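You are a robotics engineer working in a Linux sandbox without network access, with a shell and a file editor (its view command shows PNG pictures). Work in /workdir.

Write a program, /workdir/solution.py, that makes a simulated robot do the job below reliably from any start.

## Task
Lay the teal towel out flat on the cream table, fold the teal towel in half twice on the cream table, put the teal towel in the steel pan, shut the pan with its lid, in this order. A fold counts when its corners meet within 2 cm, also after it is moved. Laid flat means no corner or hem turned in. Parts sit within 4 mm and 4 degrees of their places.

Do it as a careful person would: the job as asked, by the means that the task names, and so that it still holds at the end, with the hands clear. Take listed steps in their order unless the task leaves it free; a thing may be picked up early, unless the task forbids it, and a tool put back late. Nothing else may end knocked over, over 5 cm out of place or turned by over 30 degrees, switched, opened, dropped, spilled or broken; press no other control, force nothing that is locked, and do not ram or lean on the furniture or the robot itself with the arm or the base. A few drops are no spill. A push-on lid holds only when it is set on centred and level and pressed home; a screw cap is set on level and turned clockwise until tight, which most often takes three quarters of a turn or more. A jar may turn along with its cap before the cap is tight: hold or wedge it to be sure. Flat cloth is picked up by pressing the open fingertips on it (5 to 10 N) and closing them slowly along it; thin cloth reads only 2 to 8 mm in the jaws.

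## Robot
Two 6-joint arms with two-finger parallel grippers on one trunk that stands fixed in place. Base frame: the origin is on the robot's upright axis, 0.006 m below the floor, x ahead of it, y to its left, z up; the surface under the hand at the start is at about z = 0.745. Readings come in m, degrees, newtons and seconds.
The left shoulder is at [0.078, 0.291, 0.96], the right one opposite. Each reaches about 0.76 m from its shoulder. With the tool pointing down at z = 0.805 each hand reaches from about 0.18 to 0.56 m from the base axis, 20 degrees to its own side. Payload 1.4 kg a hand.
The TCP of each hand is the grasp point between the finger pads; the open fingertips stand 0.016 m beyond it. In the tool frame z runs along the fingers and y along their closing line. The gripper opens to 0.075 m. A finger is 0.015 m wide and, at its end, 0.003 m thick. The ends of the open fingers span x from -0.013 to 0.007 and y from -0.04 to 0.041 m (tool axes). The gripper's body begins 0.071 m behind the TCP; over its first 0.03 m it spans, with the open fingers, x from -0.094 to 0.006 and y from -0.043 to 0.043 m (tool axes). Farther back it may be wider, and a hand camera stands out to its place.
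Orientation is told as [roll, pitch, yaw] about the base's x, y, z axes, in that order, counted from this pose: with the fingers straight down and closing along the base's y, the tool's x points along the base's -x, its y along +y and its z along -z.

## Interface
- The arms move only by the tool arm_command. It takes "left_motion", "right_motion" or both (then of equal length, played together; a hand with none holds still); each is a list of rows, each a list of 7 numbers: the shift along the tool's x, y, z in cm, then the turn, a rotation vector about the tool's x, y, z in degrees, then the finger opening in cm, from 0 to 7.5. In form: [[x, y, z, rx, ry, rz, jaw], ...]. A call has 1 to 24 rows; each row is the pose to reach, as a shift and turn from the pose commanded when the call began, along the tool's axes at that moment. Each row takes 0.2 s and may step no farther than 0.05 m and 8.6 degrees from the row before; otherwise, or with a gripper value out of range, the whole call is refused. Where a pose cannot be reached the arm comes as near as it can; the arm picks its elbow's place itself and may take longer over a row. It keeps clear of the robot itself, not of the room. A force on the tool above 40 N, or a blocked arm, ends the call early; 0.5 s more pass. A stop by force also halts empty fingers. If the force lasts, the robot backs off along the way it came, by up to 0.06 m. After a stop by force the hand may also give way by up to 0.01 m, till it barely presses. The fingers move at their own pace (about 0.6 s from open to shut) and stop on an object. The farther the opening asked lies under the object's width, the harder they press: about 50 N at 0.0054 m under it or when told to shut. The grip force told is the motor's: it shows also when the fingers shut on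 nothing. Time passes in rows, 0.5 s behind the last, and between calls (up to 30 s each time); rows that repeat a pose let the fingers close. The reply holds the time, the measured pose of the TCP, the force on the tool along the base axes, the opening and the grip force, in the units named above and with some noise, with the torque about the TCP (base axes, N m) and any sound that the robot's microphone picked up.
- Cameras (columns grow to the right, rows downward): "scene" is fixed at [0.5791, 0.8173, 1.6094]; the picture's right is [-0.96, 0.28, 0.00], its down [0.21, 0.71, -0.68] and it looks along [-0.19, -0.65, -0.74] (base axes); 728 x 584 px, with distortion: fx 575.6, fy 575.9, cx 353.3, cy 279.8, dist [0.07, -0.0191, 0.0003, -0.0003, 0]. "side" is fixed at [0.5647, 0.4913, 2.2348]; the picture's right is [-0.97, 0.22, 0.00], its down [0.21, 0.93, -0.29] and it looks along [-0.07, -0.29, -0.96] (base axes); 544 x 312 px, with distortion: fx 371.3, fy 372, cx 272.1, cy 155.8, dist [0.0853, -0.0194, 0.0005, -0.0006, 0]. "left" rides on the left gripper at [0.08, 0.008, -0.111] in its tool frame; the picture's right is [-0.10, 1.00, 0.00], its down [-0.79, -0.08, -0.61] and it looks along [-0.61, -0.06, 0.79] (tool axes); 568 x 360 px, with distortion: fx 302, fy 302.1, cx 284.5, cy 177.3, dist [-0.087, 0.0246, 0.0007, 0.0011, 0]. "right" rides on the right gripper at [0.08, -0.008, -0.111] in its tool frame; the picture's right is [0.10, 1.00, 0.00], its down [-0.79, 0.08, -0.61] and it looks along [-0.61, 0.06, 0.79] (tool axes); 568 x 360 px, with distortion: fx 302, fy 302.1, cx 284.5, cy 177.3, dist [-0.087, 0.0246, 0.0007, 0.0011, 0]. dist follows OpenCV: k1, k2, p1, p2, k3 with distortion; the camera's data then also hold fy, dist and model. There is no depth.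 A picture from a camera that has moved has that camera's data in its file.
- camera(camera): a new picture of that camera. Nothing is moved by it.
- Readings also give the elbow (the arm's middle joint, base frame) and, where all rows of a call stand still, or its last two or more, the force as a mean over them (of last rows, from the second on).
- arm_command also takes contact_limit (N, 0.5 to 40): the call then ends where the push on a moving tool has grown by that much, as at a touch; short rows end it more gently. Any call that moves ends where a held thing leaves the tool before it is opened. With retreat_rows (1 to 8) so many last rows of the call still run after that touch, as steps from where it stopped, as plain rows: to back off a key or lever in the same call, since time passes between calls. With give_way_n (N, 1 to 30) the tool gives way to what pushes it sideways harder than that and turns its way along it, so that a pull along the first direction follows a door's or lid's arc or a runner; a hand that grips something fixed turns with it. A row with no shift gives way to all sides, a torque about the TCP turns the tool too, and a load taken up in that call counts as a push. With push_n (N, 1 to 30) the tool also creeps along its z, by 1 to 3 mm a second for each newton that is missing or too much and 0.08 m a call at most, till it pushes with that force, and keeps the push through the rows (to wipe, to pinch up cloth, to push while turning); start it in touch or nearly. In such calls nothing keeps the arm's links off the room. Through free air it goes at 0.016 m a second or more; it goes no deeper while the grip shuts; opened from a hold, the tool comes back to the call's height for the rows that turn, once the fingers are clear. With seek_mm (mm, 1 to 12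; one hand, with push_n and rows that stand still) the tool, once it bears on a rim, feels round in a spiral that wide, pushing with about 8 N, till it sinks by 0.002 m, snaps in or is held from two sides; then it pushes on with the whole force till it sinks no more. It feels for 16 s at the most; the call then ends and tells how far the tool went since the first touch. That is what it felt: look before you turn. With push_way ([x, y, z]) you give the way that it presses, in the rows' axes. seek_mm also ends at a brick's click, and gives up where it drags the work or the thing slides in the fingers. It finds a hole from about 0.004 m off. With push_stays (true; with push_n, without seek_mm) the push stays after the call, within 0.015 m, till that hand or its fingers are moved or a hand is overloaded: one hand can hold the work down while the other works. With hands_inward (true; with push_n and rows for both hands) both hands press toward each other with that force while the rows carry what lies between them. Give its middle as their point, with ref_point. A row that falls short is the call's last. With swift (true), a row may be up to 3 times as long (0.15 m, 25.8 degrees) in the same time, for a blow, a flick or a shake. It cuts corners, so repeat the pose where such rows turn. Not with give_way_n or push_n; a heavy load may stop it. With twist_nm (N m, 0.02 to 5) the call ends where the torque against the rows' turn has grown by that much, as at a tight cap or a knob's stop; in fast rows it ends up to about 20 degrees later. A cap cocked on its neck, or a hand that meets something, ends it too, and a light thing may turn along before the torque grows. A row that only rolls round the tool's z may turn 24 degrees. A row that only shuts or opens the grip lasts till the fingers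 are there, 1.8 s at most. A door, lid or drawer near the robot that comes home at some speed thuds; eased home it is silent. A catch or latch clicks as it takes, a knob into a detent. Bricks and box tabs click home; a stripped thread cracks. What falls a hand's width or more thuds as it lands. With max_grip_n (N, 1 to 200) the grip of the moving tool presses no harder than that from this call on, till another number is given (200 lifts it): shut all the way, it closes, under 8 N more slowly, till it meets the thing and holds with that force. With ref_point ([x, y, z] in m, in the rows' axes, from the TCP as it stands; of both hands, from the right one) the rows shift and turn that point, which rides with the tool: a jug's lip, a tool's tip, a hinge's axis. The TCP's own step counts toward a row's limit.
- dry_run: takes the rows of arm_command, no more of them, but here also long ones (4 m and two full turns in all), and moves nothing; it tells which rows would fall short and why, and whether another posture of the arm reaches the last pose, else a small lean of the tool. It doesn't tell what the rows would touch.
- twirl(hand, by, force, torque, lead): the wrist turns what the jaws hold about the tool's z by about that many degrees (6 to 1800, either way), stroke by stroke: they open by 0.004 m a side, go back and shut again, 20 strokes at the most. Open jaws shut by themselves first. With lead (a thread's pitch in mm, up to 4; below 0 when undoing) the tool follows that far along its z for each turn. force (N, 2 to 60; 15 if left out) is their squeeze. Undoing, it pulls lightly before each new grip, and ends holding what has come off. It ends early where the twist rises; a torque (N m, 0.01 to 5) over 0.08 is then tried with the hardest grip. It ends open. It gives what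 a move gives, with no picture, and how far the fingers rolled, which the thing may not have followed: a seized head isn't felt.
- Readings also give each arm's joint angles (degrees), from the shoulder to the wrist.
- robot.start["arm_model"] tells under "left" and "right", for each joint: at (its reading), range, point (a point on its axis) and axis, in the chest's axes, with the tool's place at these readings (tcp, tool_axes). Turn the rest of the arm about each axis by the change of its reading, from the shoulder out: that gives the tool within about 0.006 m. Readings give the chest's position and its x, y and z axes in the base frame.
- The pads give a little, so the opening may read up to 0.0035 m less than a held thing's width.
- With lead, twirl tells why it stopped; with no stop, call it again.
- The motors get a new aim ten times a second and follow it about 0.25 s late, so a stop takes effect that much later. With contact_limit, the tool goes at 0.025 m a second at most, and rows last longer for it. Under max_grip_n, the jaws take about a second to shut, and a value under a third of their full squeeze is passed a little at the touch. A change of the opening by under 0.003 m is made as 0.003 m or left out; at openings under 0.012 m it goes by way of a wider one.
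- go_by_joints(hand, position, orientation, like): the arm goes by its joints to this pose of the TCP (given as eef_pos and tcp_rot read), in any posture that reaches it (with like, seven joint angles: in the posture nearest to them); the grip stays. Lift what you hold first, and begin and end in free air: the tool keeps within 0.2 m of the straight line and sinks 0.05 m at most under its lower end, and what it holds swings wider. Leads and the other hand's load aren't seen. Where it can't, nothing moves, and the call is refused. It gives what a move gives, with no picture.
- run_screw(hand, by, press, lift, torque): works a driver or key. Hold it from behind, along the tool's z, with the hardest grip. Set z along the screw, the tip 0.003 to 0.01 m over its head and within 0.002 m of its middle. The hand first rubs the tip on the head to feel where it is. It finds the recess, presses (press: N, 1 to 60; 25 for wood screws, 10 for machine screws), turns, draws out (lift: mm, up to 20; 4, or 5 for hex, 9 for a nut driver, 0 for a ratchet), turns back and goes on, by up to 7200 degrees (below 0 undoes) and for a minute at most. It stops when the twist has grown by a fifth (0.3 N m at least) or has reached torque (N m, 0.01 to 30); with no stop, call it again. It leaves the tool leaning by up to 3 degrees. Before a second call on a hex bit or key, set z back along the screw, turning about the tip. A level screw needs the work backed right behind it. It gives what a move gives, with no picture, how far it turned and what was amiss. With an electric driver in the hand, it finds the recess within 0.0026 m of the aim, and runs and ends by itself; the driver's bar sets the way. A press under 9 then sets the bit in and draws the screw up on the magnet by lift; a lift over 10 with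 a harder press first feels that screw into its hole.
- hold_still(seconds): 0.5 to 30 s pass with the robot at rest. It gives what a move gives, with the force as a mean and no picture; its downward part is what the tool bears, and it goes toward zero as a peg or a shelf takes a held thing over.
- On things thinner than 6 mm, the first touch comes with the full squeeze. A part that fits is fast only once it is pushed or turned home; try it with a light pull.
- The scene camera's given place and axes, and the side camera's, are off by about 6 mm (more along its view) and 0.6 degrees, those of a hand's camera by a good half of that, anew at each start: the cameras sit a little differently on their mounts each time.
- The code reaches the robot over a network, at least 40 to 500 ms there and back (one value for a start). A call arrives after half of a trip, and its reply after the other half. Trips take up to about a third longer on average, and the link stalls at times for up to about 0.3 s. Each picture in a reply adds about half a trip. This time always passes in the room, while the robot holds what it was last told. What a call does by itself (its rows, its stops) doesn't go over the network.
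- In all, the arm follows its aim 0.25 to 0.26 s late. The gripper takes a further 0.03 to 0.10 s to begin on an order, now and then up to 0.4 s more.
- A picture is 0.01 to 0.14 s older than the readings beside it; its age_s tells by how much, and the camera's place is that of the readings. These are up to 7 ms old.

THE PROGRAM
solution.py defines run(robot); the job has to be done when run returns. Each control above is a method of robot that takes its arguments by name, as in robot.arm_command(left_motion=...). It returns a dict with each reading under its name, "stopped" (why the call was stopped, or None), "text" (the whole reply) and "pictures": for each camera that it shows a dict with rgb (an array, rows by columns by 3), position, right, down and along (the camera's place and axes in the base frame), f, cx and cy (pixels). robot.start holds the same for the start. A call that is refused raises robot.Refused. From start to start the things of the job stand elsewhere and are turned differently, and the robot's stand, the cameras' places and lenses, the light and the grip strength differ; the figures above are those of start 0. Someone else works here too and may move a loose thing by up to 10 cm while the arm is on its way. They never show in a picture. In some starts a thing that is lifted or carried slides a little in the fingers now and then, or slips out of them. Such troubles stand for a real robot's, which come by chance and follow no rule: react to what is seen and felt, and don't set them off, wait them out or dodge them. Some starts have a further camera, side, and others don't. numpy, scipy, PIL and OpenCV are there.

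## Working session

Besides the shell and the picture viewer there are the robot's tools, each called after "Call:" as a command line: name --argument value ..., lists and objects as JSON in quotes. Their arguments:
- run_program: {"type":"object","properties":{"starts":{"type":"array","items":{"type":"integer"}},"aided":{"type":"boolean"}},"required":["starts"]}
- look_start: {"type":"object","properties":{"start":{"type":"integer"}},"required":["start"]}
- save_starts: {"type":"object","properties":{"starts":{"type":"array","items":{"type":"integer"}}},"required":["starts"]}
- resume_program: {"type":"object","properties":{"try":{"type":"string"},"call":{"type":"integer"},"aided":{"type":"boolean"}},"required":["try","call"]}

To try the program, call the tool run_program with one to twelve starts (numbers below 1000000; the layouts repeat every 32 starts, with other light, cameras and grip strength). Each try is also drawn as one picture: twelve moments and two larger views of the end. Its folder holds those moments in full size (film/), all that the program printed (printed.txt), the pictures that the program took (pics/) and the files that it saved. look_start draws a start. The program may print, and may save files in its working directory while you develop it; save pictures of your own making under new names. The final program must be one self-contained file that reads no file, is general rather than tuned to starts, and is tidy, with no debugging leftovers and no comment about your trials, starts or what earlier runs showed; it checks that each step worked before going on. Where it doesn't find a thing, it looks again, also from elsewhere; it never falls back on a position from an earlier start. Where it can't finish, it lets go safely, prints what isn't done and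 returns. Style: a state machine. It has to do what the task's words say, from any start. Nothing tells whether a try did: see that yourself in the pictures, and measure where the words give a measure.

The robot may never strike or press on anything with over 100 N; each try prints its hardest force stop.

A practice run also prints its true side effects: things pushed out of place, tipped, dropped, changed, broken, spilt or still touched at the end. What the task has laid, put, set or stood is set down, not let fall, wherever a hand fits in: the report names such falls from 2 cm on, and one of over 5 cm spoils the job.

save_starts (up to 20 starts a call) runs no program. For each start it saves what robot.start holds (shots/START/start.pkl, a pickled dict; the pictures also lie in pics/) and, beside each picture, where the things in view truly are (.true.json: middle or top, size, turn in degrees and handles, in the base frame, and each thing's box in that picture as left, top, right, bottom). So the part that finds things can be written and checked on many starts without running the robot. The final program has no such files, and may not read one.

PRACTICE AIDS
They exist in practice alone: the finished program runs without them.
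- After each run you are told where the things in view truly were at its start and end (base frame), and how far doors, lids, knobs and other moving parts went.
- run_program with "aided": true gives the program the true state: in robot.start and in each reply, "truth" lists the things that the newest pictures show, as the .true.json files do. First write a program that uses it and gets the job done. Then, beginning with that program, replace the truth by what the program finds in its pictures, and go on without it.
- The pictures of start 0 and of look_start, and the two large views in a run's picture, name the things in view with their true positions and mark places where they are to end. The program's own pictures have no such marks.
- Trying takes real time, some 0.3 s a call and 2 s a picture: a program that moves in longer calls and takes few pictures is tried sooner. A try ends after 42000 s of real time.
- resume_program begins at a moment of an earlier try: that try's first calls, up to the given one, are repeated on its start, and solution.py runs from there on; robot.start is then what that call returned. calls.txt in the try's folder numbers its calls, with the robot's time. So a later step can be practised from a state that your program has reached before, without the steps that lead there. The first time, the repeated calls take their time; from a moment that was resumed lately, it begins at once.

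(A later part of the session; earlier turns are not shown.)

```bash
cd /workdir && cat src/00_head.py src/50_body.py src/70_cloth.py
```

```text
"""Spread a towel, fold it twice, lay it in a pan and shut the pan with its lid.

The job is a state machine (class Job, at the end). Every state looks before it acts, and the
state after it checks the result. Lengths are in metres, in the base frame; angles are in
radians unless a name or a comment says degrees.
"""
import itertools
from collections import Counter
from contextlib import suppress
from dataclasses import dataclass
from enum import Enum, auto
from functools import cached_property

import cv2
import numpy as np
from scipy import ndimage
from scipy.optimize import least_squares
from scipy.spatial.transform import Rotation

HANDS = ("left", "right")
OTHER = {"left": "right", "right": "left"}
SIDE = {"left": 1.0, "right": -1.0}
DEG = np.pi / 180
UP = np.array([0.0, 0.0, 1.0])


# ---------------------------------------------------------------- moving the arms

class StepFailed(Exception):
    """A step didn't work; the state machine looks again and retries."""


# The joints after the swing, for an arm that is drawn in and looks ahead.
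WATCHING = np.array([-35, 115, 62, 0, 0]) * DEG


def tool_axes(yaw, lean=0.0, tilt=0.0):
    """Fingers down and closing across the heading yaw; lean points them ahead, tilt to the left."""
    return turn(UP * yaw) @ turn([tilt, 0.0, 0.0]) @ turn([0.0, -lean, 0.0]) @ TOOL_DOWN


def rest_posture(hand, swing):
    """The arm drawn in, its hand high, swung outward by that angle."""
    return np.array([SIDE[hand] * swing, -8 * DEG, 102 * DEG, 80 * DEG, 0.0, 0.0])


def tip_pose(point, axes):
    """The pose that has the middle of the fingertips at the point."""
    return Pose(np.asarray(point, float) - axes @ TIP, axes)


def arms_gap(postures):
    return ball_gap(*(arm_balls(hand, postures[hand]) for hand in HANDS))


class Body:
    """The robot's controls, in true poses: the calibration is applied both ways."""

    ROW_SHIFT, ROW_TURN, ROWS_A_CALL = 0.047, 8.2 * DEG, 24
    LAG_SHIFT, LAG_TURN = 0.004, 0.6 * DEG
    EMPTY = 0.0012

    def __init__(self, robot):
        self.robot = robot
        self.readings = robot.start
        self.aim = {hand: self.read_pose(hand) for hand in HANDS}
        self.jaw = {hand: min(self.opening(hand), JAW_OPEN) for hand in HANDS}
        self.rest_joints = {hand: list(robot.start[hand + "_joint angles"]) for hand in HANDS}
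        self.lenses = {name: Picture(name, robot.start["pictures"][name]) for name in HANDS + ("scene",)}
        self.calibration = Calibration({hand: self.aim[hand].inverse() @ self.lenses[hand].told for hand in HANDS})

    def read_pose(self, hand):
        spin = Rotation.from_euler("xyz", self.readings[hand + "_tcp_rot"], degrees=True).as_matrix()
        return Pose(np.array(self.readings[hand + "_eef_pos"], float), spin @ TOOL_DOWN)

    def opening(self, hand):
        return float(self.readings[hand + "_opening"])

    def holds(self, hand):
        return self.jaw[hand] < self.EMPTY < self.opening(hand)

    def pose(self, hand):
        return self.calibration.true_pose(hand, posture_for(hand, self.read_pose(hand)))

    def tip(self, hand):
        return self.pose(hand).to_base(TIP)

    def yaw(self, hand):
        """The yaw that the hand would have if it were stood upright."""
        axes = self.aimed_pose(hand).axes
        lean = np.cross(axes[:, 2], -UP)
        return bearing(-turn(unit(lean) * np.arccos(np.clip(-axes[2, 2], -1, 1))) @ axes[:, 0])

    def posture(self, hand):
        return posture_for(hand, self.pose(hand))

    def aimed_pose(self, hand):
        return self.calibration.true_pose(hand, posture_for(hand, self.aim[hand]))

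    def aimed_posture(self, hand):
        return posture_for(hand, self.aimed_pose(hand))

    def reaches(self, hand, pose, margin=3 * DEG):
        """Within the joints' ranges and clear of the robot's trunk and of the arm's own links."""
        posture = self.calibration.read_posture(hand, pose)
        if slack(posture) < margin:
            return False
        balls = arm_balls(hand, posture + self.calibration.joint_errors[hand])
        own, upper = balls[:len(HAND_BALLS)], balls[len(HAND_BALLS):len(HAND_BALLS) + 6]
        return min(box_gap(own[:, :3], own[:, 3], DECK), box_gap(balls[:, :3], balls[:, 3], MAST),
                   ball_gap(own, upper)) > 0.012

    def has_room(self, hand, pose):
        """Clear of the other arm, unless that one is free to make way."""
        other = OTHER[hand]
        return not self.holds(other) or arms_gap({hand: posture_for(hand, pose), other: self.aimed_posture(other)}) > 0.02

    def reaching_pose(self, hand, point, axes):
        """The fingertips at the point, the hand tipped away from its shoulder no more than it needs to get there."""
        hinge = unit(np.cross(point - SHOULDER[hand], UP))
        for angle in sorted(np.arange(-39, 106, 3) * DEG, key=abs):
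            pose = tip_pose(point, turn(angle * hinge) @ axes)
            if self.reaches(hand, pose):
                return pose
        raise StepFailed("a place is out of reach")

    def as_read(self, hand, pose):
        """What to ask of the robot for a true pose."""
        posture = self.calibration.read_posture(hand, pose)
        if slack(np.r_[posture[:5], 0.0]) < 0:
            with suppress(StepFailed):
                posture = self.calibration.read_posture(hand, self.reaching_pose(hand, pose.to_base(TIP), pose.axes))
        return forward(hand, np.clip(posture, POSTURE_LOW, POSTURE_HIGH))[0]

    def look(self, name):
        picture = Picture(name, self.robot.camera(camera=name)["pictures"][name])
        if name in HANDS:
            picture.posture = posture_for(name, picture.told @ self.calibration.mounts[name].inverse())
        picture.camera = self.calibration.camera(picture)
        for hand in HANDS:
            if hand != name:
                picture.hide_balls(arm_balls(hand, self.posture(hand)))
            picture.hide_fingers(self.pose(hand), self.opening(hand))
        for box in (DECK, MAST):
            picture.hide_hull(box_corners(box, 12))
        return picture

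    def move(self, paths, speed=1.0, **options):
        """As play, for paths that end in free air, where the readings show what the aim truly is."""
        done = self.play(paths, speed, **options)
        for hand in paths:
            read, aim = self.read_pose(hand), self.aim[hand]
            shift, twist = aim.p - read.p, turn_vector(read.axes.T @ aim.axes)
            self.aim[hand] = Pose(read.p + unit(shift) * min(length(shift), self.LAG_SHIFT),
                                  read.axes @ turn(unit(twist) * min(length(twist), self.LAG_TURN)))
        return done

    def play(self, paths, speed=1.0, **options):
        """Go through lists of (pose, jaw) for each hand; None keeps either. False if stopped on the way."""
        rows = {hand: [(self.aim[hand], self.jaw[hand])] for hand in paths}
        for leg in zip(*paths.values()):
            ends, count = {}, 1
            for hand, (pose, jaw) in zip(paths, leg):
                start, start_jaw = rows[hand][-1]
                end = start if pose is None else self.as_read(hand, pose)
                ends[hand] = (start, end, start_jaw, start_jaw if jaw is None else jaw)
                count = max(count, int(np.ceil(length(end.p - start.p) / (self.ROW_SHIFT * speed))),
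                            int(np.ceil(length(turn_vector(start.axes.T @ end.axes)) / (self.ROW_TURN * speed ** 0.5))))
            for hand, (start, end, start_jaw, end_jaw) in ends.items():
                rows[hand] += [(start.towards(end, share), start_jaw + share * (end_jaw - start_jaw))
                               for share in np.arange(1, count + 1) / count]
        total = len(next(iter(rows.values())))
        return all(self.send({hand: rows[hand][first:first + self.ROWS_A_CALL] for hand in rows}, options)
                   for first in range(1, total, self.ROWS_A_CALL))

    def send(self, rows, options):
        motions = {}
        for hand in rows:
            back = self.aim[hand].inverse()
            motions[hand + "_motion"] = [
                np.r_[100 * (back @ pose).p, turn_vector((back @ pose).axes) / DEG, np.clip(100 * jaw, 0, 7.5)].tolist()
                for pose, jaw in rows[hand]]
        try:
            self.readings = self.robot.arm_command(**motions, **options)
        except self.robot.Refused as refusal:
            raise StepFailed(f"a move was refused: {refusal}") from refusal
        stopped = self.readings["stopped"] or "out of reach" in self.readings["text"]
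        for hand in rows:
            if stopped:
                self.take_up_aim(hand, [(self.aim[hand], self.jaw[hand])] + rows[hand])
            else:
                self.aim[hand], self.jaw[hand] = rows[hand][-1]
        return not stopped

    def take_up_aim(self, hand, rows):
        """After a stop the aim lies on the rows' line, as far along as the tool got."""
        read = self.read_pose(hand)
        passed = [(a.towards(b, share), jaw) for (a, _), (b, jaw) in zip(rows, rows[1:]) for share in np.linspace(0, 1, 21)]
        pose, self.jaw[hand] = min(
            passed, key=lambda row: length(row[0].p - read.p) + 0.05 * np.linalg.norm(row[0].axes - read.axes))
        self.aim[hand] = read if "measured" in self.readings["text"] or length(pose.p - read.p) > 0.008 else pose

    def sink(self, hand, pose, jaw, heights):
        """Come down to a pose step by step, each step making up for what the last one missed sideways."""
        offset = np.zeros(3)
        for index, height in enumerate(heights):
            if not self.play({hand: [(pose.shifted(offset + UP * height), jaw)]}, 0.25 if index else 0.7):
                raise StepFailed("a hand was held up on its way down")
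            offset = np.clip(offset + 0.8 * at_height(pose.p - self.pose(hand).p, 0.0), -0.012, 0.012)

    def wait(self, seconds):
        self.readings = self.robot.hold_still(seconds=seconds)

    def route(self, goals):
        """Postures on the way to these, joint by joint; None if the robot would be in its own way."""
        now = {hand: self.aimed_posture(hand) for hand in HANDS}
        count = max(1, int(np.ceil(max(np.abs(goals[hand] - now[hand]).max() for hand in goals) / (14 * DEG))))
        steps = [{hand: now[hand] + share * (goals[hand] - now[hand]) for hand in goals}
                 for share in np.arange(1, count + 1) / count]
        return steps if all(arms_gap({**now, **step}) > min(0.01, arms_gap(now) - 0.002) for step in steps) else None

    def travel(self, goals, jaw=None, speed=1.0):
        """Go through free air to a posture for each hand, and make sure of getting there."""
        steps = self.route(goals)
        if steps is None:
            for hand in itertools.filterfalse(self.holds, HANDS):
                self.follow(self.route({hand: rest_posture(hand, 10 * DEG)}) or [], None, speed)
            steps = self.route(goals)
        if steps is None or not self.follow(steps, jaw, speed):
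            raise StepFailed("an arm was held up on its way")
        for _ in range(3):
            astray = [hand for hand in goals if length(self.pose(hand).p - forward(hand, goals[hand])[0].p) > 0.012]
            if not astray:
                return
            self.follow([{hand: goals[hand] for hand in astray}], jaw, speed)
        raise StepFailed("a hand didn't reach its place")

    def go_to(self, hand, pose, jaw=None):
        self.travel({hand: posture_for(hand, self.reaching_pose(hand, pose.to_base(TIP), pose.axes))}, jaw)

    def draw_in(self, hand):
        """Bring an empty hand to rest, if need be by the robot's own way."""
        posture = rest_posture(hand, 15 * DEG)
        try:
            self.travel({hand: posture}, JAW_OPEN)
        except StepFailed:
            pose = forward(hand, posture)[0]
            with suppress(self.robot.Refused):
                self.readings = self.robot.go_by_joints(
                    hand=hand, position=pose.p.tolist(), like=self.rest_joints[hand],
                    orientation=Rotation.from_matrix(pose.axes @ TOOL_DOWN).as_euler("xyz", degrees=True).tolist())
                self.aim[hand] = self.read_pose(hand)

    def follow(self, steps, jaw, speed):
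        paths = {}
        for hand in steps[0] if steps else ():
            floor = min(self.aimed_pose(hand).p[2], forward(hand, steps[-1][hand])[0].p[2])
            poses = [forward(hand, step[hand])[0] for step in steps]
            paths[hand] = [(pose.shifted(UP * max(0.0, floor - pose.p[2])), jaw) for pose in poses]
        return not paths or self.move(paths, speed)


# ---------------------------------------------------------------- handling cloth

def finger_pose(point, axes, out, jaw):
    """The pose that has the tip of the finger on the side out at the point."""
    return tip_pose(point, axes).shifted(-axes[:, 1] * np.sign(axes[:2, 1] @ out) * (jaw / 2 + 0.003))


@dataclass
class EndGrip:
    """A grip across an end (1 the left one, -1 the right one) of the doubled towel, near its open corner."""
    hand: str
    end: int
    lean: float

    TILT, FROM_CORNER = 28, 0.048
    HELD_FROM_CORNER = 0.043
    # How far beyond the edge the outer finger is, and the opening. It is narrow, so that no hump gets between the fingers.
    BITE = np.vstack([np.linspace((0.01, 0.038), (-0.014, 0.035), 6), np.linspace((-0.016, 0.028), (-0.027, 0.0), 5)])

    def axes(self, out_angle, tilt):
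        """For an end that points that way; tilt (degrees) points the fingers into the towel."""
        return tool_axes(out_angle - self.end * np.pi / 2, self.lean, -self.end * tilt * DEG)

    def letting_go(self, corner, out, opening):
        """Where the fingertips have to open for the held corners to come down on that one, at the other end.

        The wider the fingers stand, the more cloth is between them.
        """
        return corner + self.end * leftward(out) * self.HELD_FROM_CORNER + out * (9 * (min(opening, 0.005) - 0.0037) - 0.03 * self.lean)

    def closing(self, edge, out, z):
        """The poses and openings through which the outer finger sweeps the table."""
        return [(finger_pose(at_height(edge + out * beyond, z), self.axes(bearing(out), self.TILT), out, jaw), jaw)
                for beyond, jaw in self.BITE]


class Hands:
    """Pinching, carrying and letting go of cloth."""

    PINCH_JAW, HOVER, SQUEEZE = 0.045, 0.09, 40
    FIRM, THICK = 0.0022, 0.0068  # openings: of a sure pinch, of a wad

    def __init__(self, body, scene):
        self.body, self.scene = body, scene
        self.corner_yaw = dict.fromkeys(HANDS, np.pi)  # each hand's yaw, from the way in which its corner points

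    def fits(self, hand, pose, jaw):
        """Whether the hand can press on the table there; a nearly straight arm would skid."""
        return (all(self.body.reaches(hand, pose.shifted(UP * rise)) for rise in (-0.015, 0.04))
                and posture_for(hand, pose)[2] > 50 * DEG and self.scene.gap_to_things(pose, jaw) > 0.006)

    def grip_pose(self, hand, spot, yaw, freedom=90):
        """A pose with both fingertips on the spot, as near to that yaw, or else to its opposite, as can be."""
        point = at_height(spot, self.scene.floor(spot))
        options = itertools.product((0, 180), range(-freedom, freedom + 1, 15), range(-32, 41, 4))
        for flip, swerve, lean in sorted(options, key=lambda o: 0.1 * o[0] + abs(o[1]) + 2.5 * abs(o[2])):
            pose = tip_pose(point, tool_axes(yaw + (flip + swerve) * DEG, lean * DEG))
            if self.fits(hand, pose, self.PINCH_JAW) and all(
                    self.body.has_room(hand, pose.shifted(-back * pose.axes[:, 2])) for back in (0, self.HOVER)):
                return pose
        raise StepFailed("a part of the towel is out of reach")

    def gets_at(self, hand, spot):
        point, yaw = at_height(spot, self.scene.floor(spot)), bearing(spot - SHOULDER[hand][:2])
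        return any(self.fits(hand, tip_pose(point, tool_axes(yaw, lean * DEG)), self.PINCH_JAW) for lean in range(-32, 41, 8))

    def hover(self, hand, grip, height=CLOTH, walls=True):
        """Bring the open hand over a grip, and see the towel from there, with or without what shows on the pan's walls."""
        spot = grip.to_base(TIP)
        self.body.go_to(hand, grip.shifted(-self.HOVER * grip.axes[:, 2]), JAW_OPEN)
        picture = self.body.look(hand)
        return Outline([picture if walls else self.scene.without_walls(picture)], spot[2] + height - CLOTH / 2, spot, 0.3)

    def press(self, hand, steps, force=8, squeeze=SQUEEZE):
        """Press the open fingertips on the table, shut them through these steps of (pose, opening), and rise a little.

        False if they stuck on the way, and were shut where they stood.
        """
        body, (grip, jaw) = self.body, steps[0]
        push = {"push_way": (-grip.axes[2]).tolist(), "max_grip_n": squeeze}
        body.go_to(hand, grip.shifted(UP * 0.04), jaw)
        body.sink(hand, grip, jaw, (0.025, 0.016, 0.008, 0.0))
        body.play({hand: [(None, jaw)] * 4}, push_n=force, **push)
        offset = body.aimed_pose(hand).p - grip.p
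        push["push_n"] = force + 6  # more, so that they don't ride up
        swept = body.play({hand: [(pose.shifted(offset), opening) for pose, opening in steps[1:]]}, **push)
        for _ in range(0 if swept else 2):
            if body.play({hand: [(None, body.opening(hand) / 2), (None, 0.0), (None, 0.0)]}, **push):
                break
        self.ease_off(hand, steps[-1][0].p[2] + 0.025)
        return swept

    def pinch(self, hand, grip):
        self.press(hand, [(grip, jaw) for jaw in np.linspace(self.PINCH_JAW, 0, 9)])
        return self.body.opening(hand) > self.FIRM

    def ease_off(self, hand, z, jaw=0.0):
        """Rise from a press, which has moved the aim down by an unknown way."""
        body = self.body
        goal = Pose(at_height(body.pose(hand).p, z), body.aimed_pose(hand).axes)
        body.aim[hand] = Pose(at_height(body.aim[hand].p, body.read_pose(hand).p[2] - 0.015), body.aim[hand].axes)
        for _ in range(3):
            body.move({hand: [(goal, jaw)]}, 0.4)
            if body.pose(hand).p[2] > z - 0.008:
                break

    def carrying_pose(self, hand, point, yaw, tip_over):
        """As near to that yaw as the wrist turns, and higher than the point if a thing is in the way."""
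        radial = bearing(point - SHOULDER[hand])
        axes = turn(tip_over) @ tool_axes(radial + np.clip(wrap(yaw - radial), -100 * DEG, 100 * DEG))
        for rise in np.arange(0, 0.1, 0.01):
            pose = self.body.reaching_pose(hand, point + UP * rise, axes)
            if self.scene.gap_to_things(pose, 0.05) > 0.008:
                break
        return pose

    def carry(self, ways, speed=0.7, yaws=None, tipping=None):
        """Take the fingertips through points, turning each hand to its yaw by the end.

        The hands are upright, unless tipping gives a rotation vector for each point.
        """
        body, paths = self.body, {}
        for hand, way in ways.items():
            points = refined(np.vstack([body.aimed_pose(hand).to_base(TIP), way]))
            tips = np.zeros_like(points) if tipping is None else refined(np.vstack([np.zeros(3), tipping]))
            radial = bearing(points[[0, -1]] - SHOULDER[hand])
            ends = np.array([body.yaw(hand), body.yaw(hand) if yaws is None else yaws[hand]])
            turning = np.linspace(*(radial + wrap(ends - radial)), len(points) + 1)[1:]
            paths[hand] = [self.carrying_pose(hand, *step) for step in zip(points, turning, tips)]
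        self.guide(paths, speed)

    def end_poses(self, grip, steps):
        """The poses for steps of (place, height, way in which the gripped end points, tilt in degrees)."""
        rows = refined(np.array([np.r_[xy, self.scene.table_z + height, angle, tilt] for xy, height, angle, tilt in steps]))
        return [self.body.reaching_pose(grip.hand, row[:3], grip.axes(*row[3:])) for row in rows]

    def carry_end(self, grip, steps, speed):
        self.guide({grip.hand: self.end_poses(grip, steps)}, speed)

    def guide(self, paths, speed):
        """Go through poses without losing what is held. Where an arm falls short of one, go on to the next."""
        body = self.body
        held = [hand for hand in HANDS if body.holds(hand)]
        while all(paths.values()):
            done = body.move({hand: [(pose, None) for pose in path] for hand, path in paths.items()}, speed)
            if not all(map(body.holds, held)):
                raise StepFailed("something slipped out of the fingers")
            if done:
                return
            if body.readings["stopped"]:
                raise StepFailed("an arm was held up")
            passed = max(np.argmin([length(pose.p - body.pose(hand).p) for pose in path]) for hand, path in paths.items())
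            paths = {hand: path[passed + 1:] for hand, path in paths.items()}

    def tighten(self, most):
        """Part the hands until the towel between them holds them back; gives the span that keeps it just taut."""
        body = self.body
        while True:
            aimed = body.aimed_pose("left").to_base(TIP) - body.aimed_pose("right").to_base(TIP)
            span = length(body.tip("left") - body.tip("right"))
            if length(aimed) > min(most, span + 0.02):
                return span + 0.008
            parted = body.play({hand: [(body.aimed_pose(hand).shifted(SIDE[hand] * 0.007 * unit(aimed)), None)] for hand in HANDS})
            if not parted or not all(map(body.holds, HANDS)):
                raise StepFailed("the towel slipped")

    def let_go(self, aways, jaw=0.05):
        """Open these hands and take each away by its shift."""
        body = self.body
        body.move({hand: [(None, jaw / 2), (None, jaw), (body.aimed_pose(hand).shifted(away / 3), jaw)]
                   for hand, away in aways.items()}, 0.4)
        self.carry({hand: [body.tip(hand) + away * 2 / 3] for hand, away in aways.items()})

    def put_down(self, strokes, first_jaw=0.0, last_jaw=PINCH_JAW):
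        """Lower the fingertips onto the cloth, open them there while each hand makes its stroke, and rise."""
        body, paths = self.body, {}
        for hand, stroke in strokes.items():
            pose = body.aimed_pose(hand)
            sunk = self.scene.floor(body.tip(hand)) - 0.003 - pose.to_base(TIP)[2]
            paths[hand] = [(pose, None)]
            for share in np.linspace(0, 1, 7):
                step, jaw = pose.shifted(at_height(share * stroke, sunk)), np.interp(share, (0, 0.7), (first_jaw, last_jaw))
                paths[hand].append((step if self.scene.gap_to_things(step, jaw) > 0.003 else paths[hand][-1][0], jaw))
        body.play(paths, 0.4)
        body.move({hand: [(path[-1][0].shifted(UP * rise), None) for rise in (0.02, 0.1)] for hand, path in paths.items()}, 0.6)

    def pinch_spot(self, hand, spot):
        grip = self.grip_pose(hand, spot, bearing(spot - SHOULDER[hand][:2]))
        self.hover(hand, grip)
        if not self.pinch(hand, grip):
            raise StepFailed("the fingers didn't get hold of the towel")

    def pinch_tip(self, hand, tip, out):
        """Pinch a corner that sticks out, looking again from just above it; gives the corner as last seen."""
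        for inset, twist in ((0.04, 0), (0.047, 0), (0.04, 45), (0.045, 90)):
            for _ in range(3):
                seen = tip
                tip, out = self.hover(hand, self.grip_pose(hand, tip - out * inset, bearing(-out))).tip(out, tip)
                if length(tip - seen) < 0.02:
                    break
            if self.pinch(hand, self.grip_pose(hand, tip - out * inset, bearing(-out) + twist * DEG)):
                self.corner_yaw[hand] = self.body.yaw(hand) - bearing(out)
                return tip, out
        raise StepFailed("the fingers didn't get hold of a corner")

    def pinch_lone_tip(self, hand, tip, out):
        """As pinch_tip; if other layers come with the corner, draw it out from under them and pinch it anew."""
        tip, out = self.pinch_tip(hand, tip, out)
        if self.body.opening(hand) > self.THICK:
            self.put_down({hand: 0.03 * out}, 0.03)
            tip, out = self.hover(hand, self.grip_pose(hand, tip - 0.02 * out, bearing(-out))).tip(out, tip)
            self.smooth({hand: tip - 0.014 * out}, {hand: 0.05 * out})
            self.pinch_tip(hand, tip + 0.03 * out, out)

    def pinch_middle(self, hand, near, far):
        """Pinch the hem halfway between two corners."""
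        along = unit(far - near)
        out = SIDE[hand] * leftward(along)
        for inset in (0.017, 0.022):
            outline = self.hover(hand, self.grip_pose(hand, (near + far) / 2 - inset * out, bearing(-out), 0))
            near, far = outline.corner(out - along, near), outline.corner(out + along, far)
            spot = outline.edge(out, (near + far) / 2 + 0.005 * along) - inset * out
            if self.pinch(hand, self.grip_pose(hand, spot, bearing(-out), 0)):
                return
        raise StepFailed("the fingers didn't get hold of a hem")

    def smooth(self, spots, strokes):
        """Set the fingertips on these spots of the towel and draw them along."""
        for hand, spot in spots.items():
            grip = self.grip_pose(hand, spot, bearing(spot - SHOULDER[hand][:2]))
            self.body.go_to(hand, grip.shifted(UP * 0.04), 0.01)
        self.put_down(strokes, 0.01, 0.01)

    def can_take(self, grip, edge, out):
        return all(self.fits(grip.hand, pose, jaw + 0.01) for pose, jaw in grip.closing(edge, out, self.scene.table_z)[::8])

    def can_lay(self, grip, place, height, angle, tilt):
        return self.fits(grip.hand, tip_pose(at_height(place, self.scene.table_z + height), grip.axes(angle, tilt)), 0.04)

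    def take_end(self, grip, corner, out):
        """Close the fingers across an end, one under both layers and one on top."""
        hand, inward = grip.hand, grip.end * leftward(out)
        spot = at_height(corner + inward * grip.FROM_CORNER, self.scene.table_z)
        for tries_left in (2, 1, 0):
            outline = self.hover(hand, tip_pose(spot, grip.axes(bearing(out), 0)), 1.4 * CLOTH)
            edge = outline.edge(out, outline.corner(out - inward, corner) + inward * grip.FROM_CORNER)
            swept = self.press(hand, grip.closing(edge, out, spot[2]), 2 + tries_left)
            dbg("took 2", self.body.opening(hand), swept)
            if (swept or not tries_left) and 0.0036 < self.body.opening(hand) < self.THICK:
                return
            self.let_go({hand: at_height(0.045 * out, 0.06)})
        raise StepFailed("the fingers didn't get hold of both layers")

    def release(self, hand, way, steps, jaw):
        """Open the fingers, and take them through steps of (distance that way, rise)."""
        pose = self.body.aimed_pose(hand)
        self.body.move({hand: [(pose.shifted(at_height(ahead * way, rise)), jaw) for ahead, rise in steps]}, 0.25)
        self.carry({hand: [self.body.tip(hand) + UP * 0.05]})
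```

```bash
cd /workdir && cat src/60_world.py src/72_bundle.py src/32_table.py
```

```text
# ---------------------------------------------------------------- what is known of the table

class Scene:
    """The table, the lid and the pan, and the looks that keep their places up to date."""

    SURE, LIKELY = 0.7, 0.5

    def __init__(self, body):
        self.body = body
        self.table_z = 0.74
        self.places = {}
        self.table = None

    def clear_view(self, points):
        """Draw the arms in so that the scene camera sees these points."""
        camera = self.body.lenses["scene"].told.p
        goals = {}
        for hand in HANDS:
            def cost(swing):
                balls = arm_balls(hand, rest_posture(hand, swing))
                gaps = segment_distance(balls[:, None, :3], points[None], camera) - balls[:, 3:]
                return np.mean(gaps.min(axis=0) < 0.02) + 0.03 * abs(swing - 15 * DEG)

            goals[hand] = rest_posture(hand, min(np.arange(-30, 121, 15) * DEG, key=cost))
        self.body.travel(goals, JAW_OPEN)

    def sighting(self, hand, target, axes, distance):
        """The pose from which the hand's camera has the target between the open fingertips."""
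        lens = self.body.calibration.mount(hand).p
        return Pose(target - axes @ (lens + distance * unit(np.array([0.008, 0, FINGERTIP]) - lens)), axes)

    def viewpoints(self, hand, target, distances):
        """Postures in free air from which a hand sees the target."""
        slants = np.array([-24, -12, 0, 12, 24]) * DEG
        poses = (self.sighting(hand, target, turn([aside, -ahead, 0]) @ tool_axes(yaw * DEG), distance)
                 for yaw, ahead, aside, distance in itertools.product(range(-140, 141, 20), slants, slants, distances))
        return [posture_for(hand, pose) for pose in poses
                if pose.p[2] > self.table_z + 0.13 and pose.p[0] < 0.62 and self.body.reaches(hand, pose, 7 * DEG)]

    def view(self, hand, target, distance, slant=0.0):
        """A picture of a place on the table from above; slant is the level part of the unit vector to the camera."""
        body, target, other = self.body, at_height(target, self.table_z), OTHER[hand]
        options = [q for q in self.viewpoints(hand, target, (distance, 1.25 * distance)) if body.has_room(hand, forward(hand, q)[0])]
        now = {name: body.posture(name) for name in HANDS}

        def crowded(posture):
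            return arms_gap({**now, hand: posture}) < 0.05

        def cost(posture):
            sight = (forward(hand, posture)[0] @ body.calibration.mount(hand)).p - target
            return (length(unit(sight)[:2] - slant) + length(sight) + 0.12 * length(posture - now[hand])
                    + max(0.0, abs(posture[4]) - 20 * DEG) + (2 if body.holds(other) else 0.25) * crowded(posture))

        if options:
            best = min(options, key=cost)
            if crowded(best) and not body.holds(other):
                body.travel({other: rest_posture(other, 15 * DEG)})
            body.travel({hand: best}, JAW_OPEN)
        return body.look(hand)

    def low_view(self, hand, target, out):
        """A picture of an edge of the towel from the side out, as flat as there is room for; None if there is none."""
        body, target = self.body, at_height(target, self.table_z)
        for lean, distance in itertools.product((28, 22, 16, 10), (0.225, 0.26)):
            pose = self.sighting(hand, target, tool_axes(bearing(-out), lean * DEG), distance)
            way = [pose.shifted(UP * 0.08), pose]
            if self.gap_to_things(pose, JAW_OPEN) > 0.015 and all(body.reaches(hand, p) and body.has_room(hand, p) for p in way):
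                for step in way:
                    body.go_to(hand, step, JAW_OPEN)
                picture = body.look(hand)
                body.go_to(hand, way[0])
                return self.without_walls(picture)
        return None

    def close_view(self, hand, target, slant=0.0):
        return self.without_walls(self.view(hand, target, 0.29, slant))

    def without_walls(self, picture):
        """Mask the walls of the pan, which mirror the towel."""
        before, picture.hidden = picture.hidden, np.zeros_like(picture.hidden)
        for wall in SOLIDS["pan"]:
            picture.hide_hull(self.places["pan"].to_base(box_corners(wall + [[-0.003], [0.003]])))
        picture.towel[picture.hidden > 0] = 0
        picture.hidden |= before
        return picture

    def gap_to_things(self, pose, jaw, names=("lid", "pan")):
        """How far a hand at this pose is from the lid and from the pan."""
        balls = np.vstack([HAND_BALLS[:2] + [0, side * jaw / 2, 0, -0.004] for side in (1, -1)] + [HAND_BALLS[2:]])
        return min(box_gap(self.places[name].from_base(pose.to_base(balls[:, :3])), balls[:, 3], box)
                   for name in names for box in SOLIDS[name])

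    def floor(self, spot):
        """The height of what a towel lies on there."""
        return self.table_z + SOLIDS["lid"][0, 1, 2] * (outside(self.places["lid"], OUTER_HALF, spot) < 0)

    def tour(self, hand, targets):
        """Pictures of each target from postures as unlike as can be."""
        chosen = []
        away = rest_posture(OTHER[hand], 70 * DEG)
        for target, count in targets:
            options = [q for q in self.viewpoints(hand, target, (0.36, 0.46, 0.6))
                       if arms_gap({hand: q, OTHER[hand]: away}) > 0.04]
            for _ in range(count if options else 0):
                chosen.append(max(options, key=lambda q: min([length((q - c) * [1, 1, 1, 1, 1.5, 1]) for c in chosen] + [2])
                                  - 3 * length(forward(hand, q)[0].p - target)))
        pictures = []
        while chosen:
            chosen.sort(key=lambda q: -np.abs(q - self.body.posture(hand)).max())
            self.body.travel({hand: chosen.pop(), OTHER[hand]: away}, JAW_OPEN)
            pictures.append(self.body.look(hand))
        return pictures

    def search(self):
        """Find the lid and the pan roughly, anywhere on the table."""
        area = at_height(plan_grid((0.42, 0), 0, 0.6, 0.1)[:, 3:10].reshape(-1, 2), self.table_z)
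        self.clear_view(area)
        found = {}
        pictures = [self.body.look("scene")]
        for swing in (-35, 0, 35, 70, None):
            for picture, name in itertools.product(pictures, FRAMES):
                score, place = search_frame(picture, name, self.table_z,
                                            avoid=found["lid"][1] if name == "pan" and "lid" in found else None)
                if score > found.get(name, (0.45,))[0]:
                    found[name] = (score, place)
            if swing is None or len(found) == 2 and min(score for score, _ in found.values()) > 0.55:
                break
            self.body.travel({hand: rest_posture(hand, swing * DEG) for hand in HANDS})
            pictures = [self.body.look(hand) for hand in HANDS]
        if len(found) < 2:
            raise StepFailed("the lid or the pan wasn't found")
        self.places = {name: place for name, (_, place) in found.items()}

    def calibrate(self):
        """Look at the lid and the pan with every camera, and fit one true frame to it all."""
        self.search()
        pictures = [self.body.look("scene")]
        for hand in HANDS:
            near, far = sorted((place.p for place in self.places.values()), key=lambda p: length(p - SHOULDER[hand]))
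            pictures += self.tour(hand, [(far, 3), (near, 4)])
        self.fit_to(pictures)
        self.table = find_table(pictures, self.places)

    def camera_fixes(self, name, pictures, known, doubt):
        """Place a thing by the first of the known cameras that sees it well, and then all cameras by the thing."""
        showing = [p for p in pictures if p.name == "scene" or length(p.project(self.places[name].p) - p.middle) < 150]
        for picture in sorted(showing, key=lambda p: length((p.camera.p - self.places[name].p)[:2])):
            if picture.name in known and self.locate(name, [picture]):
                break
        return [fix_camera(p, name, self.places[name], doubt if p.name in known else 8) for p in showing]

    def fit_to(self, pictures):
        """First by the lid, which is hard to mistake, then by both things."""
        fixes, misfits = [], []
        for names, doubt in ((["lid"], 8), (FRAMES, 4), (FRAMES, 1.5)):
            known = {fix.picture.name for fix in fixes} | {"scene"}
            fixes = [fix for name in names for fix in self.camera_fixes(name, pictures, known, doubt) if fix]
            if fixes:
                self.places, misfits = self.body.calibration.fit(fixes, self.places, pictures)
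                self.table_z = self.places["lid"].p[2]
        agreeing = Counter(fix.picture.name for fix, misfit in zip(fixes, misfits) if misfit < 5)
        if min(agreeing[hand] for hand in HANDS) < 2:
            raise StepFailed("the cameras don't agree")

    def nearer_hand(self, point):
        return min(HANDS, key=lambda hand: length((point[:2] - SHOULDER[hand][:2])))

    def locate(self, name, pictures):
        """Bring a thing's place up to date; False if the pictures don't show it near its last place."""
        known = self.places[name]
        place, share = refine_place(pictures, name, known)
        if share < self.SURE or length(place.p - known.p) > 0.01:
            other = next(self.places[key] for key in FRAMES if key != name)
            for picture in pictures:
                score, rough = search_frame(picture, name, self.table_z, known.p, 0.36, avoid=other)
                if rough is not None:
                    anew, agreeing = refine_place(pictures, name, rough, (9, 5, 3))
                    if agreeing > share + (-0.05 if score > 0.62 else 0.1):
                        place, share = anew, agreeing
        if share > self.LIKELY:
            self.places[name] = place
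        return share > self.LIKELY

    def has_moved(self, name):
        """Whether the scene camera shows a thing at another place than its last."""
        known = self.places[name]
        self.locate(name, [self.body.look("scene")])
        if length(self.places[name].p - known.p) < 0.015 and abs(wrap(self.places[name].yaw - known.yaw, np.pi)) < 4 * DEG:
            self.places[name] = known
        return self.places[name] is not known

    def find(self, name):
        """Look at a thing from close by and, if it isn't there, search for it."""
        for distance in (0.4, 0.55, 0.45):
            centre = self.places[name].p
            if self.locate(name, [self.view(self.nearer_hand(centre), centre, distance)]):
                return self.places[name]
            if distance > 0.5:
                self.search()
        raise StepFailed(f"the {name} wasn't found")

    def showing_towel(self, pictures):
        """These pictures and, until one shows the towel, more: of the inside of the pan, then of the rest of the table."""
        for spot in [self.places["pan"].p, *(np.array([0.4, y]) for y in (0.0, -0.3, 0.3, -0.55, 0.55))]:
            with suppress(StepFailed):
                Outline(pictures, self.table_z, self.table.p, 0.65)
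                break
            pictures = pictures + [self.view(self.nearer_hand(spot), spot, 0.45)]
        return pictures

    def survey(self, pictures, height, centre, beside):
        """The towel's outline, with further looks at the parts that these pictures don't show."""
        for _ in range(4):
            outline = Outline(pictures, self.table_z + height, centre, 0.65, True, beside)
            if len(outline.cut_off) < 12:
                break
            spot = outline.cut_off[length(outline.cut_off - outline.cells.mean(axis=0)).argmax()]
            pictures = pictures + [self.view(self.nearer_hand(spot), spot, 0.38)]
        return outline

    def overview(self, centre):
        """A picture of the table with the arms out of the way; things that were moved are found anew."""
        around = plan_grid(centre, 0, 0.28, 0.07).reshape(-1, 2)
        rims = [border(place.p, place.yaw, OUTER_HALF)[::5] for place in self.places.values()]
        self.clear_view(at_height(np.vstack([around] + rims), self.table_z))
        picture = self.body.look("scene")
        for name in FRAMES:
            if not self.locate(name, [picture]):
                centre = self.places[name].p
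                self.locate(name, [self.view(self.nearer_hand(centre), centre, 0.45)])
        for wall in SOLIDS["pan"]:
            picture.hide_hull(self.places["pan"].to_base(box_corners(wall)))
        return picture


# ---------------------------------------------------------------- handling the twice folded towel

@dataclass
class CornerGrip:
    """The fingers squeeze the open corner from both sides, which lines its layers up and keeps them together.

    The x axis of the towel's place points to the hems; the corner is at the left end (1) or at the right one (-1).
    """
    hand: str
    end: int
    facing: int  # 1 if the hand faces the way in which the corner points, else -1
    lean: float  # degrees

    def angle(self, place):
        return place.yaw + self.end * np.pi / 4

    def corner(self, place):
        return place.to_base(np.r_[TOWEL_HALF / 2 * [1, self.end], 0])

    def axes(self, angle, more_lean=0.0):
        return tool_axes(angle + np.pi * (self.facing < 0), self.facing * (self.lean + more_lean) * DEG)

    def pose(self, place, depth=0.028):
        """The open fingertips stand just beside the towel; on its edges they would miss the lowest layer."""
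        return tip_pose(self.corner(place) - at_height(depth * heading(self.angle(place)), 0), self.axes(self.angle(place)))

    def dragged(self, place, distance, aside):
        """Where the towel ends if the corner is drawn at that angle from its diagonal; it swings in behind."""
        way = bearing(self.corner(place) - place.p) + aside
        turned = level_pose(place.p, place.p[2], place.yaw + aside * (1 - np.exp(-distance / 0.25)))
        return turned.shifted(self.corner(place) - self.corner(turned) + at_height(distance * heading(way), 0))


class Bundle:
    """Carrying the twice folded towel."""

    # The fingertips on their way down to a place: across, along, height, and their twist in degrees.
    # The towel trails in over the rim, and the last pull goes across; else a corner would stay tucked under.
    LANDING = np.array([(0.015, -0.13, 0.3, 10), (0.015, -0.13, 0.17, 10), (-0.005, -0.06, 0.142, 10), (-0.04, 0.02, 0.11, 15),
                        (-0.014, 0.045, 0.085, 18), (0.03, 0.071, 0.055, 11), (0.06, 0.092, 0.015, 0)])
    LIFTING = np.array([(0.052, 0.08, 0.06), (0.025, 0.05, 0.15), (0, 0.02, 0.28)])
    SQUEEZE = 15  # newtons; a harder grip leaves the corner crumpled
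    FULL, RELEASE_JAW = 0.009, 0.06

    def __init__(self, body, scene, hands):
        self.body, self.scene, self.hands = body, scene, hands

    def grips(self, hand, end, place):
        """The most upright grip that can be made facing either way."""
        for facing in (1, -1):
            options = (CornerGrip(hand, end, facing, lean) for lean in sorted(range(-15, 31, 5), key=abs))
            yield from itertools.islice((grip for grip in options if self.hands.fits(hand, grip.pose(place), JAW_OPEN)), 1)

    def poses(self, grip, place, rows, lean=0):
        return [self.body.reaching_pose(grip.hand, place.to_base([x, grip.end * y, z]),
                                        grip.axes(grip.angle(place) + grip.end * twist * DEG, lean))
                for x, y, z, twist in rows]

    def landing(self, grip, goal):
        """How far the hand has to depart from the best way of laying the towel down there, and its poses."""
        for lean in sorted(range(-50, 51, 5), key=abs):
            with suppress(StepFailed):
                last = self.poses(grip, goal, self.LANDING[-1:], lean)[0]
                if self.scene.gap_to_things(last.shifted(-0.012 * UP), self.RELEASE_JAW) > 0.004:
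                    departure = length(turn_vector(grip.pose(goal).axes.T @ last.axes)) / DEG
                    return departure + abs(grip.lean), self.poses(grip, goal, [self.LANDING[0], *refined(self.LANDING)], lean)
        return np.inf, None

    def stower(self):
        return self.scene.nearer_hand(self.scene.places["pan"].p)

    def plan(self, grips):
        """The best of these grips, the place in the pan, and the poses that lay the towel there; None if none will do."""
        pan = self.scene.places["pan"]
        goals = [level_pose(pan.p, pan.p[2], pan.yaw + half_turn) for half_turn in (0, np.pi)]
        options = [(*self.landing(grip, goal), grip, goal) for grip, goal in itertools.product(grips, goals)]
        cost, poses, grip, goal = min(options, key=lambda option: option[0], default=(np.inf,) * 4)
        return (grip, goal, poses) if cost < 75 else None

    def plan_drag(self, end, place):
        """The grip with which the other hand draws the towel into the stower's reach, and the place where it ends."""
        scene = self.scene
        pulls = sorted(itertools.product(np.arange(0.05, 0.36, 0.02), np.arange(-60, 61, 15) * DEG),
                       key=lambda pull: pull[0] + 0.05 * abs(pull[1]))
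        for pull, grip in itertools.product(pulls, list(self.grips(OTHER[self.stower()], end, place))):
            goal = grip.dragged(place, *pull)
            rim = border(goal.p, goal.yaw, TOWEL_HALF / 2)
            room = min(-outside(scene.table, TABLE_HALF, rim).max(), *(outside(thing, OUTER_HALF, rim).min() for thing in scene.places.values()))
            if room > 0.025 and self.hands.fits(grip.hand, grip.pose(goal), JAW_OPEN) and all(
                    self.plan(self.grips(self.stower(), end, near)) for near in (goal, grip.dragged(place, pull[0] - 0.03, pull[1]))):
                return grip, goal
        raise StepFailed("the folded towel lies out of reach")

    def take(self, grip, place):
        """Get hold of all four layers; gives the towel's place as seen from close by."""
        hands, out, expected = self.hands, heading(grip.angle(place)), grip.corner(place)[:2]
        self.body.travel({OTHER[grip.hand]: rest_posture(OTHER[grip.hand], 30 * DEG)})
        corner = hands.hover(grip.hand, grip.pose(place), 2.5 * CLOTH, walls=False).square_corner(out, expected)
        place = place.shifted(at_height(corner - expected, 0))
        hands.press(grip.hand, [(grip.pose(place), jaw) for jaw in np.linspace(JAW_OPEN, 0, 13)], 4, self.SQUEEZE)
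        dbg_end("took", grip, place)
        return place

    def let_go(self, grip):
        """Open the fingers, and pat down the ridge that they have made."""
        body, hand = self.body, grip.hand
        self.hands.put_down({hand: np.zeros(2)}, 0.015, self.RELEASE_JAW)
        over = body.aimed_pose(hand)
        pat = over.shifted(at_height(-0.008 * grip.facing * heading(body.yaw(hand)), self.scene.table_z + 0.012 - over.to_base(TIP)[2]))
        body.move({hand: [(pose, 0.02) for pose in (over, over, pat, pat, pat, over)]}, 0.3)

    def drag(self, grip, place, goal):
        """Draw the towel along under the fingertips, which moves all its layers alike."""
        start, end = (grip.pose(spot, 0.053).shifted(UP * 0.002) for spot in (place, goal))
        self.body.travel({OTHER[grip.hand]: rest_posture(OTHER[grip.hand], 30 * DEG)})
        self.body.go_to(grip.hand, start.shifted(UP * 0.06), 0.025)
        self.hands.guide({grip.hand: [start.towards(end, share) for share in (0, *np.linspace(0, 1, 8), 1)] + [end.shifted(UP * 0.09)]}, 0.25)
        dbg_end("off", grip, goal)

    def lift(self, grip, place, over):
        """Raise the towel from its place, and swing it to that pose."""
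        hand = grip.hand
        self.hands.carry({hand: place.to_base(self.LIFTING * [1, grip.end, 1])}, 0.4)
        postures = np.linspace(self.body.aimed_posture(hand), posture_for(hand, over), 10)[1:]
        self.hands.guide({hand: [forward(hand, posture)[0] for posture in postures]}, 0.4)

    def lay(self, grip, poses):
        self.hands.guide({grip.hand: poses}, 0.4)
        dbg("laid", self.body.opening(grip.hand))
        self.let_go(grip)


# ---------------------------------------------------------------- finding the table and a place to work

TOWEL_HALF = np.array([0.15, 0.225])


def table_votes(picture, points, places):
    """For each point: 1 if the picture shows the table's colour there, -1 if another, 0 if it can't tell."""
    covered = cv2.dilate(picture.hidden | picture.towel, disc(4))
    pixels = picture.project(points)
    for name, place in places.items():
        corners = place.to_base(np.vstack([box_corners(box) for box in SOLIDS[name]]))
        if picture.camera.from_base(corners)[:, 2].min() > 0.05:
            cv2.fillConvexPoly(covered, cv2.convexHull(picture.project(corners).astype(np.int32)), 1)
    seen = sample(covered, pixels, 1.0) == 0
    beside = seen & (np.min([outside(place, OUTER_HALF, points) for place in places.values()], axis=0) < 0.06)
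    if beside.sum() < 20:
        return np.zeros(seen.shape)
    colour = np.log(sample(picture.smooth, pixels) + 4)
    colour -= np.percentile(colour[beside], 70, axis=0)
    return seen * np.where((colour.mean(axis=-1) > -0.7) & (np.ptp(colour, axis=-1) < 0.12), 1.0, -1.0)


def find_table(pictures, places):
    """The rectangle that covers most of the table's colour; far off, where a wall may look alike, it counts little."""
    z = places["lid"].p[2]
    grid = plan_grid((0.4, 0), 0, 1.0, 0.0125)
    votes = np.clip(sum(table_votes(picture, at_height(grid, z), places) for picture in pictures), -2, 2)
    votes[(votes < 0) & np.all(np.abs(grid) < DECK[1, :2] + 0.03, axis=-1)] = 0
    middle = (places["lid"].p + places["pan"].p) / 2
    behind = (grid - middle[:2]) @ leftward(unit(places["pan"].p - middle)) > 0.1
    cells, weights = grid[votes != 0], (votes * np.where(behind & (votes > 0), 0.02, 1))[votes != 0]
    cell, best = 0.005, (-np.inf, None)
    for angle in bearing(places["lid"].p - middle) + np.arange(-140, -40) * DEG:
        frame = level_pose(middle, z, angle)
        counts, steps, _ = np.histogram2d(*frame.from_base(at_height(cells, z))[:, :2].T,
                                          np.arange(-1.2, 1.2, cell), weights=weights)
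        _, top, _, (column, row) = cv2.minMaxLoc(cv2.blur(counts, (2 * TABLE_HALF[::-1] / cell).round().astype(int).tolist()))
        if top > best[0]:
            best = (top, level_pose(frame.to_base([steps[row], steps[column], 0]), z, angle))
    return best[1]


def choose_site(table, pan):
    """Where to spread the towel (x across it, y along it): in easy reach, clear of the pan, with room for the lid."""
    centres = plan_grid((0.45, 0.05), 0, 0.3, 0.01)[:, 24:42].reshape(-1, 2)
    best = (np.inf, None)
    for yaw in np.arange(-40, 41, 5) * DEG:
        rim = centres[:, None] + np.vstack([border((0, 0), yaw, TOWEL_HALF), border((0, 0), yaw, TOWEL_HALF / 2)[::4]])
        to_pan, to_edge = outside(pan, OUTER_HALF, rim).min(axis=1), -outside(table, TABLE_HALF, rim).max(axis=1)
        to_lid = TABLE_HALF[1] - 2 * OUTER_HALF[0] - table.from_base(at_height(rim, 0))[..., 1].max(axis=1)
        lacks = [(10, 0.03 - to_pan), (1, 0.06 - to_pan), (10, 0.015 - to_edge), (2, 0.04 - to_edge),
                 (4, 0.03 - to_lid), (0.7, 0.08 - to_lid), (5, 0.265 - rim[..., 0].min(axis=1)),
                 (0.3, centres[:, 0] - 0.42), (0.3, np.abs(centres[:, 1] - 0.02))]
        for hand in HANDS:
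            hem = centres + SIDE[hand] * TOWEL_HALF[1] * leftward(heading(yaw))
            lacks.append((2, length(hem - SHOULDER[hand][:2]) - 0.43))
        cost = sum(weight * np.maximum(lack, 0) for weight, lack in lacks) + 0.2 * abs(yaw)
        if cost.min() < best[0]:
            best = (cost.min(), level_pose(centres[cost.argmin()], table.p[2], yaw))
    return best[1]
```

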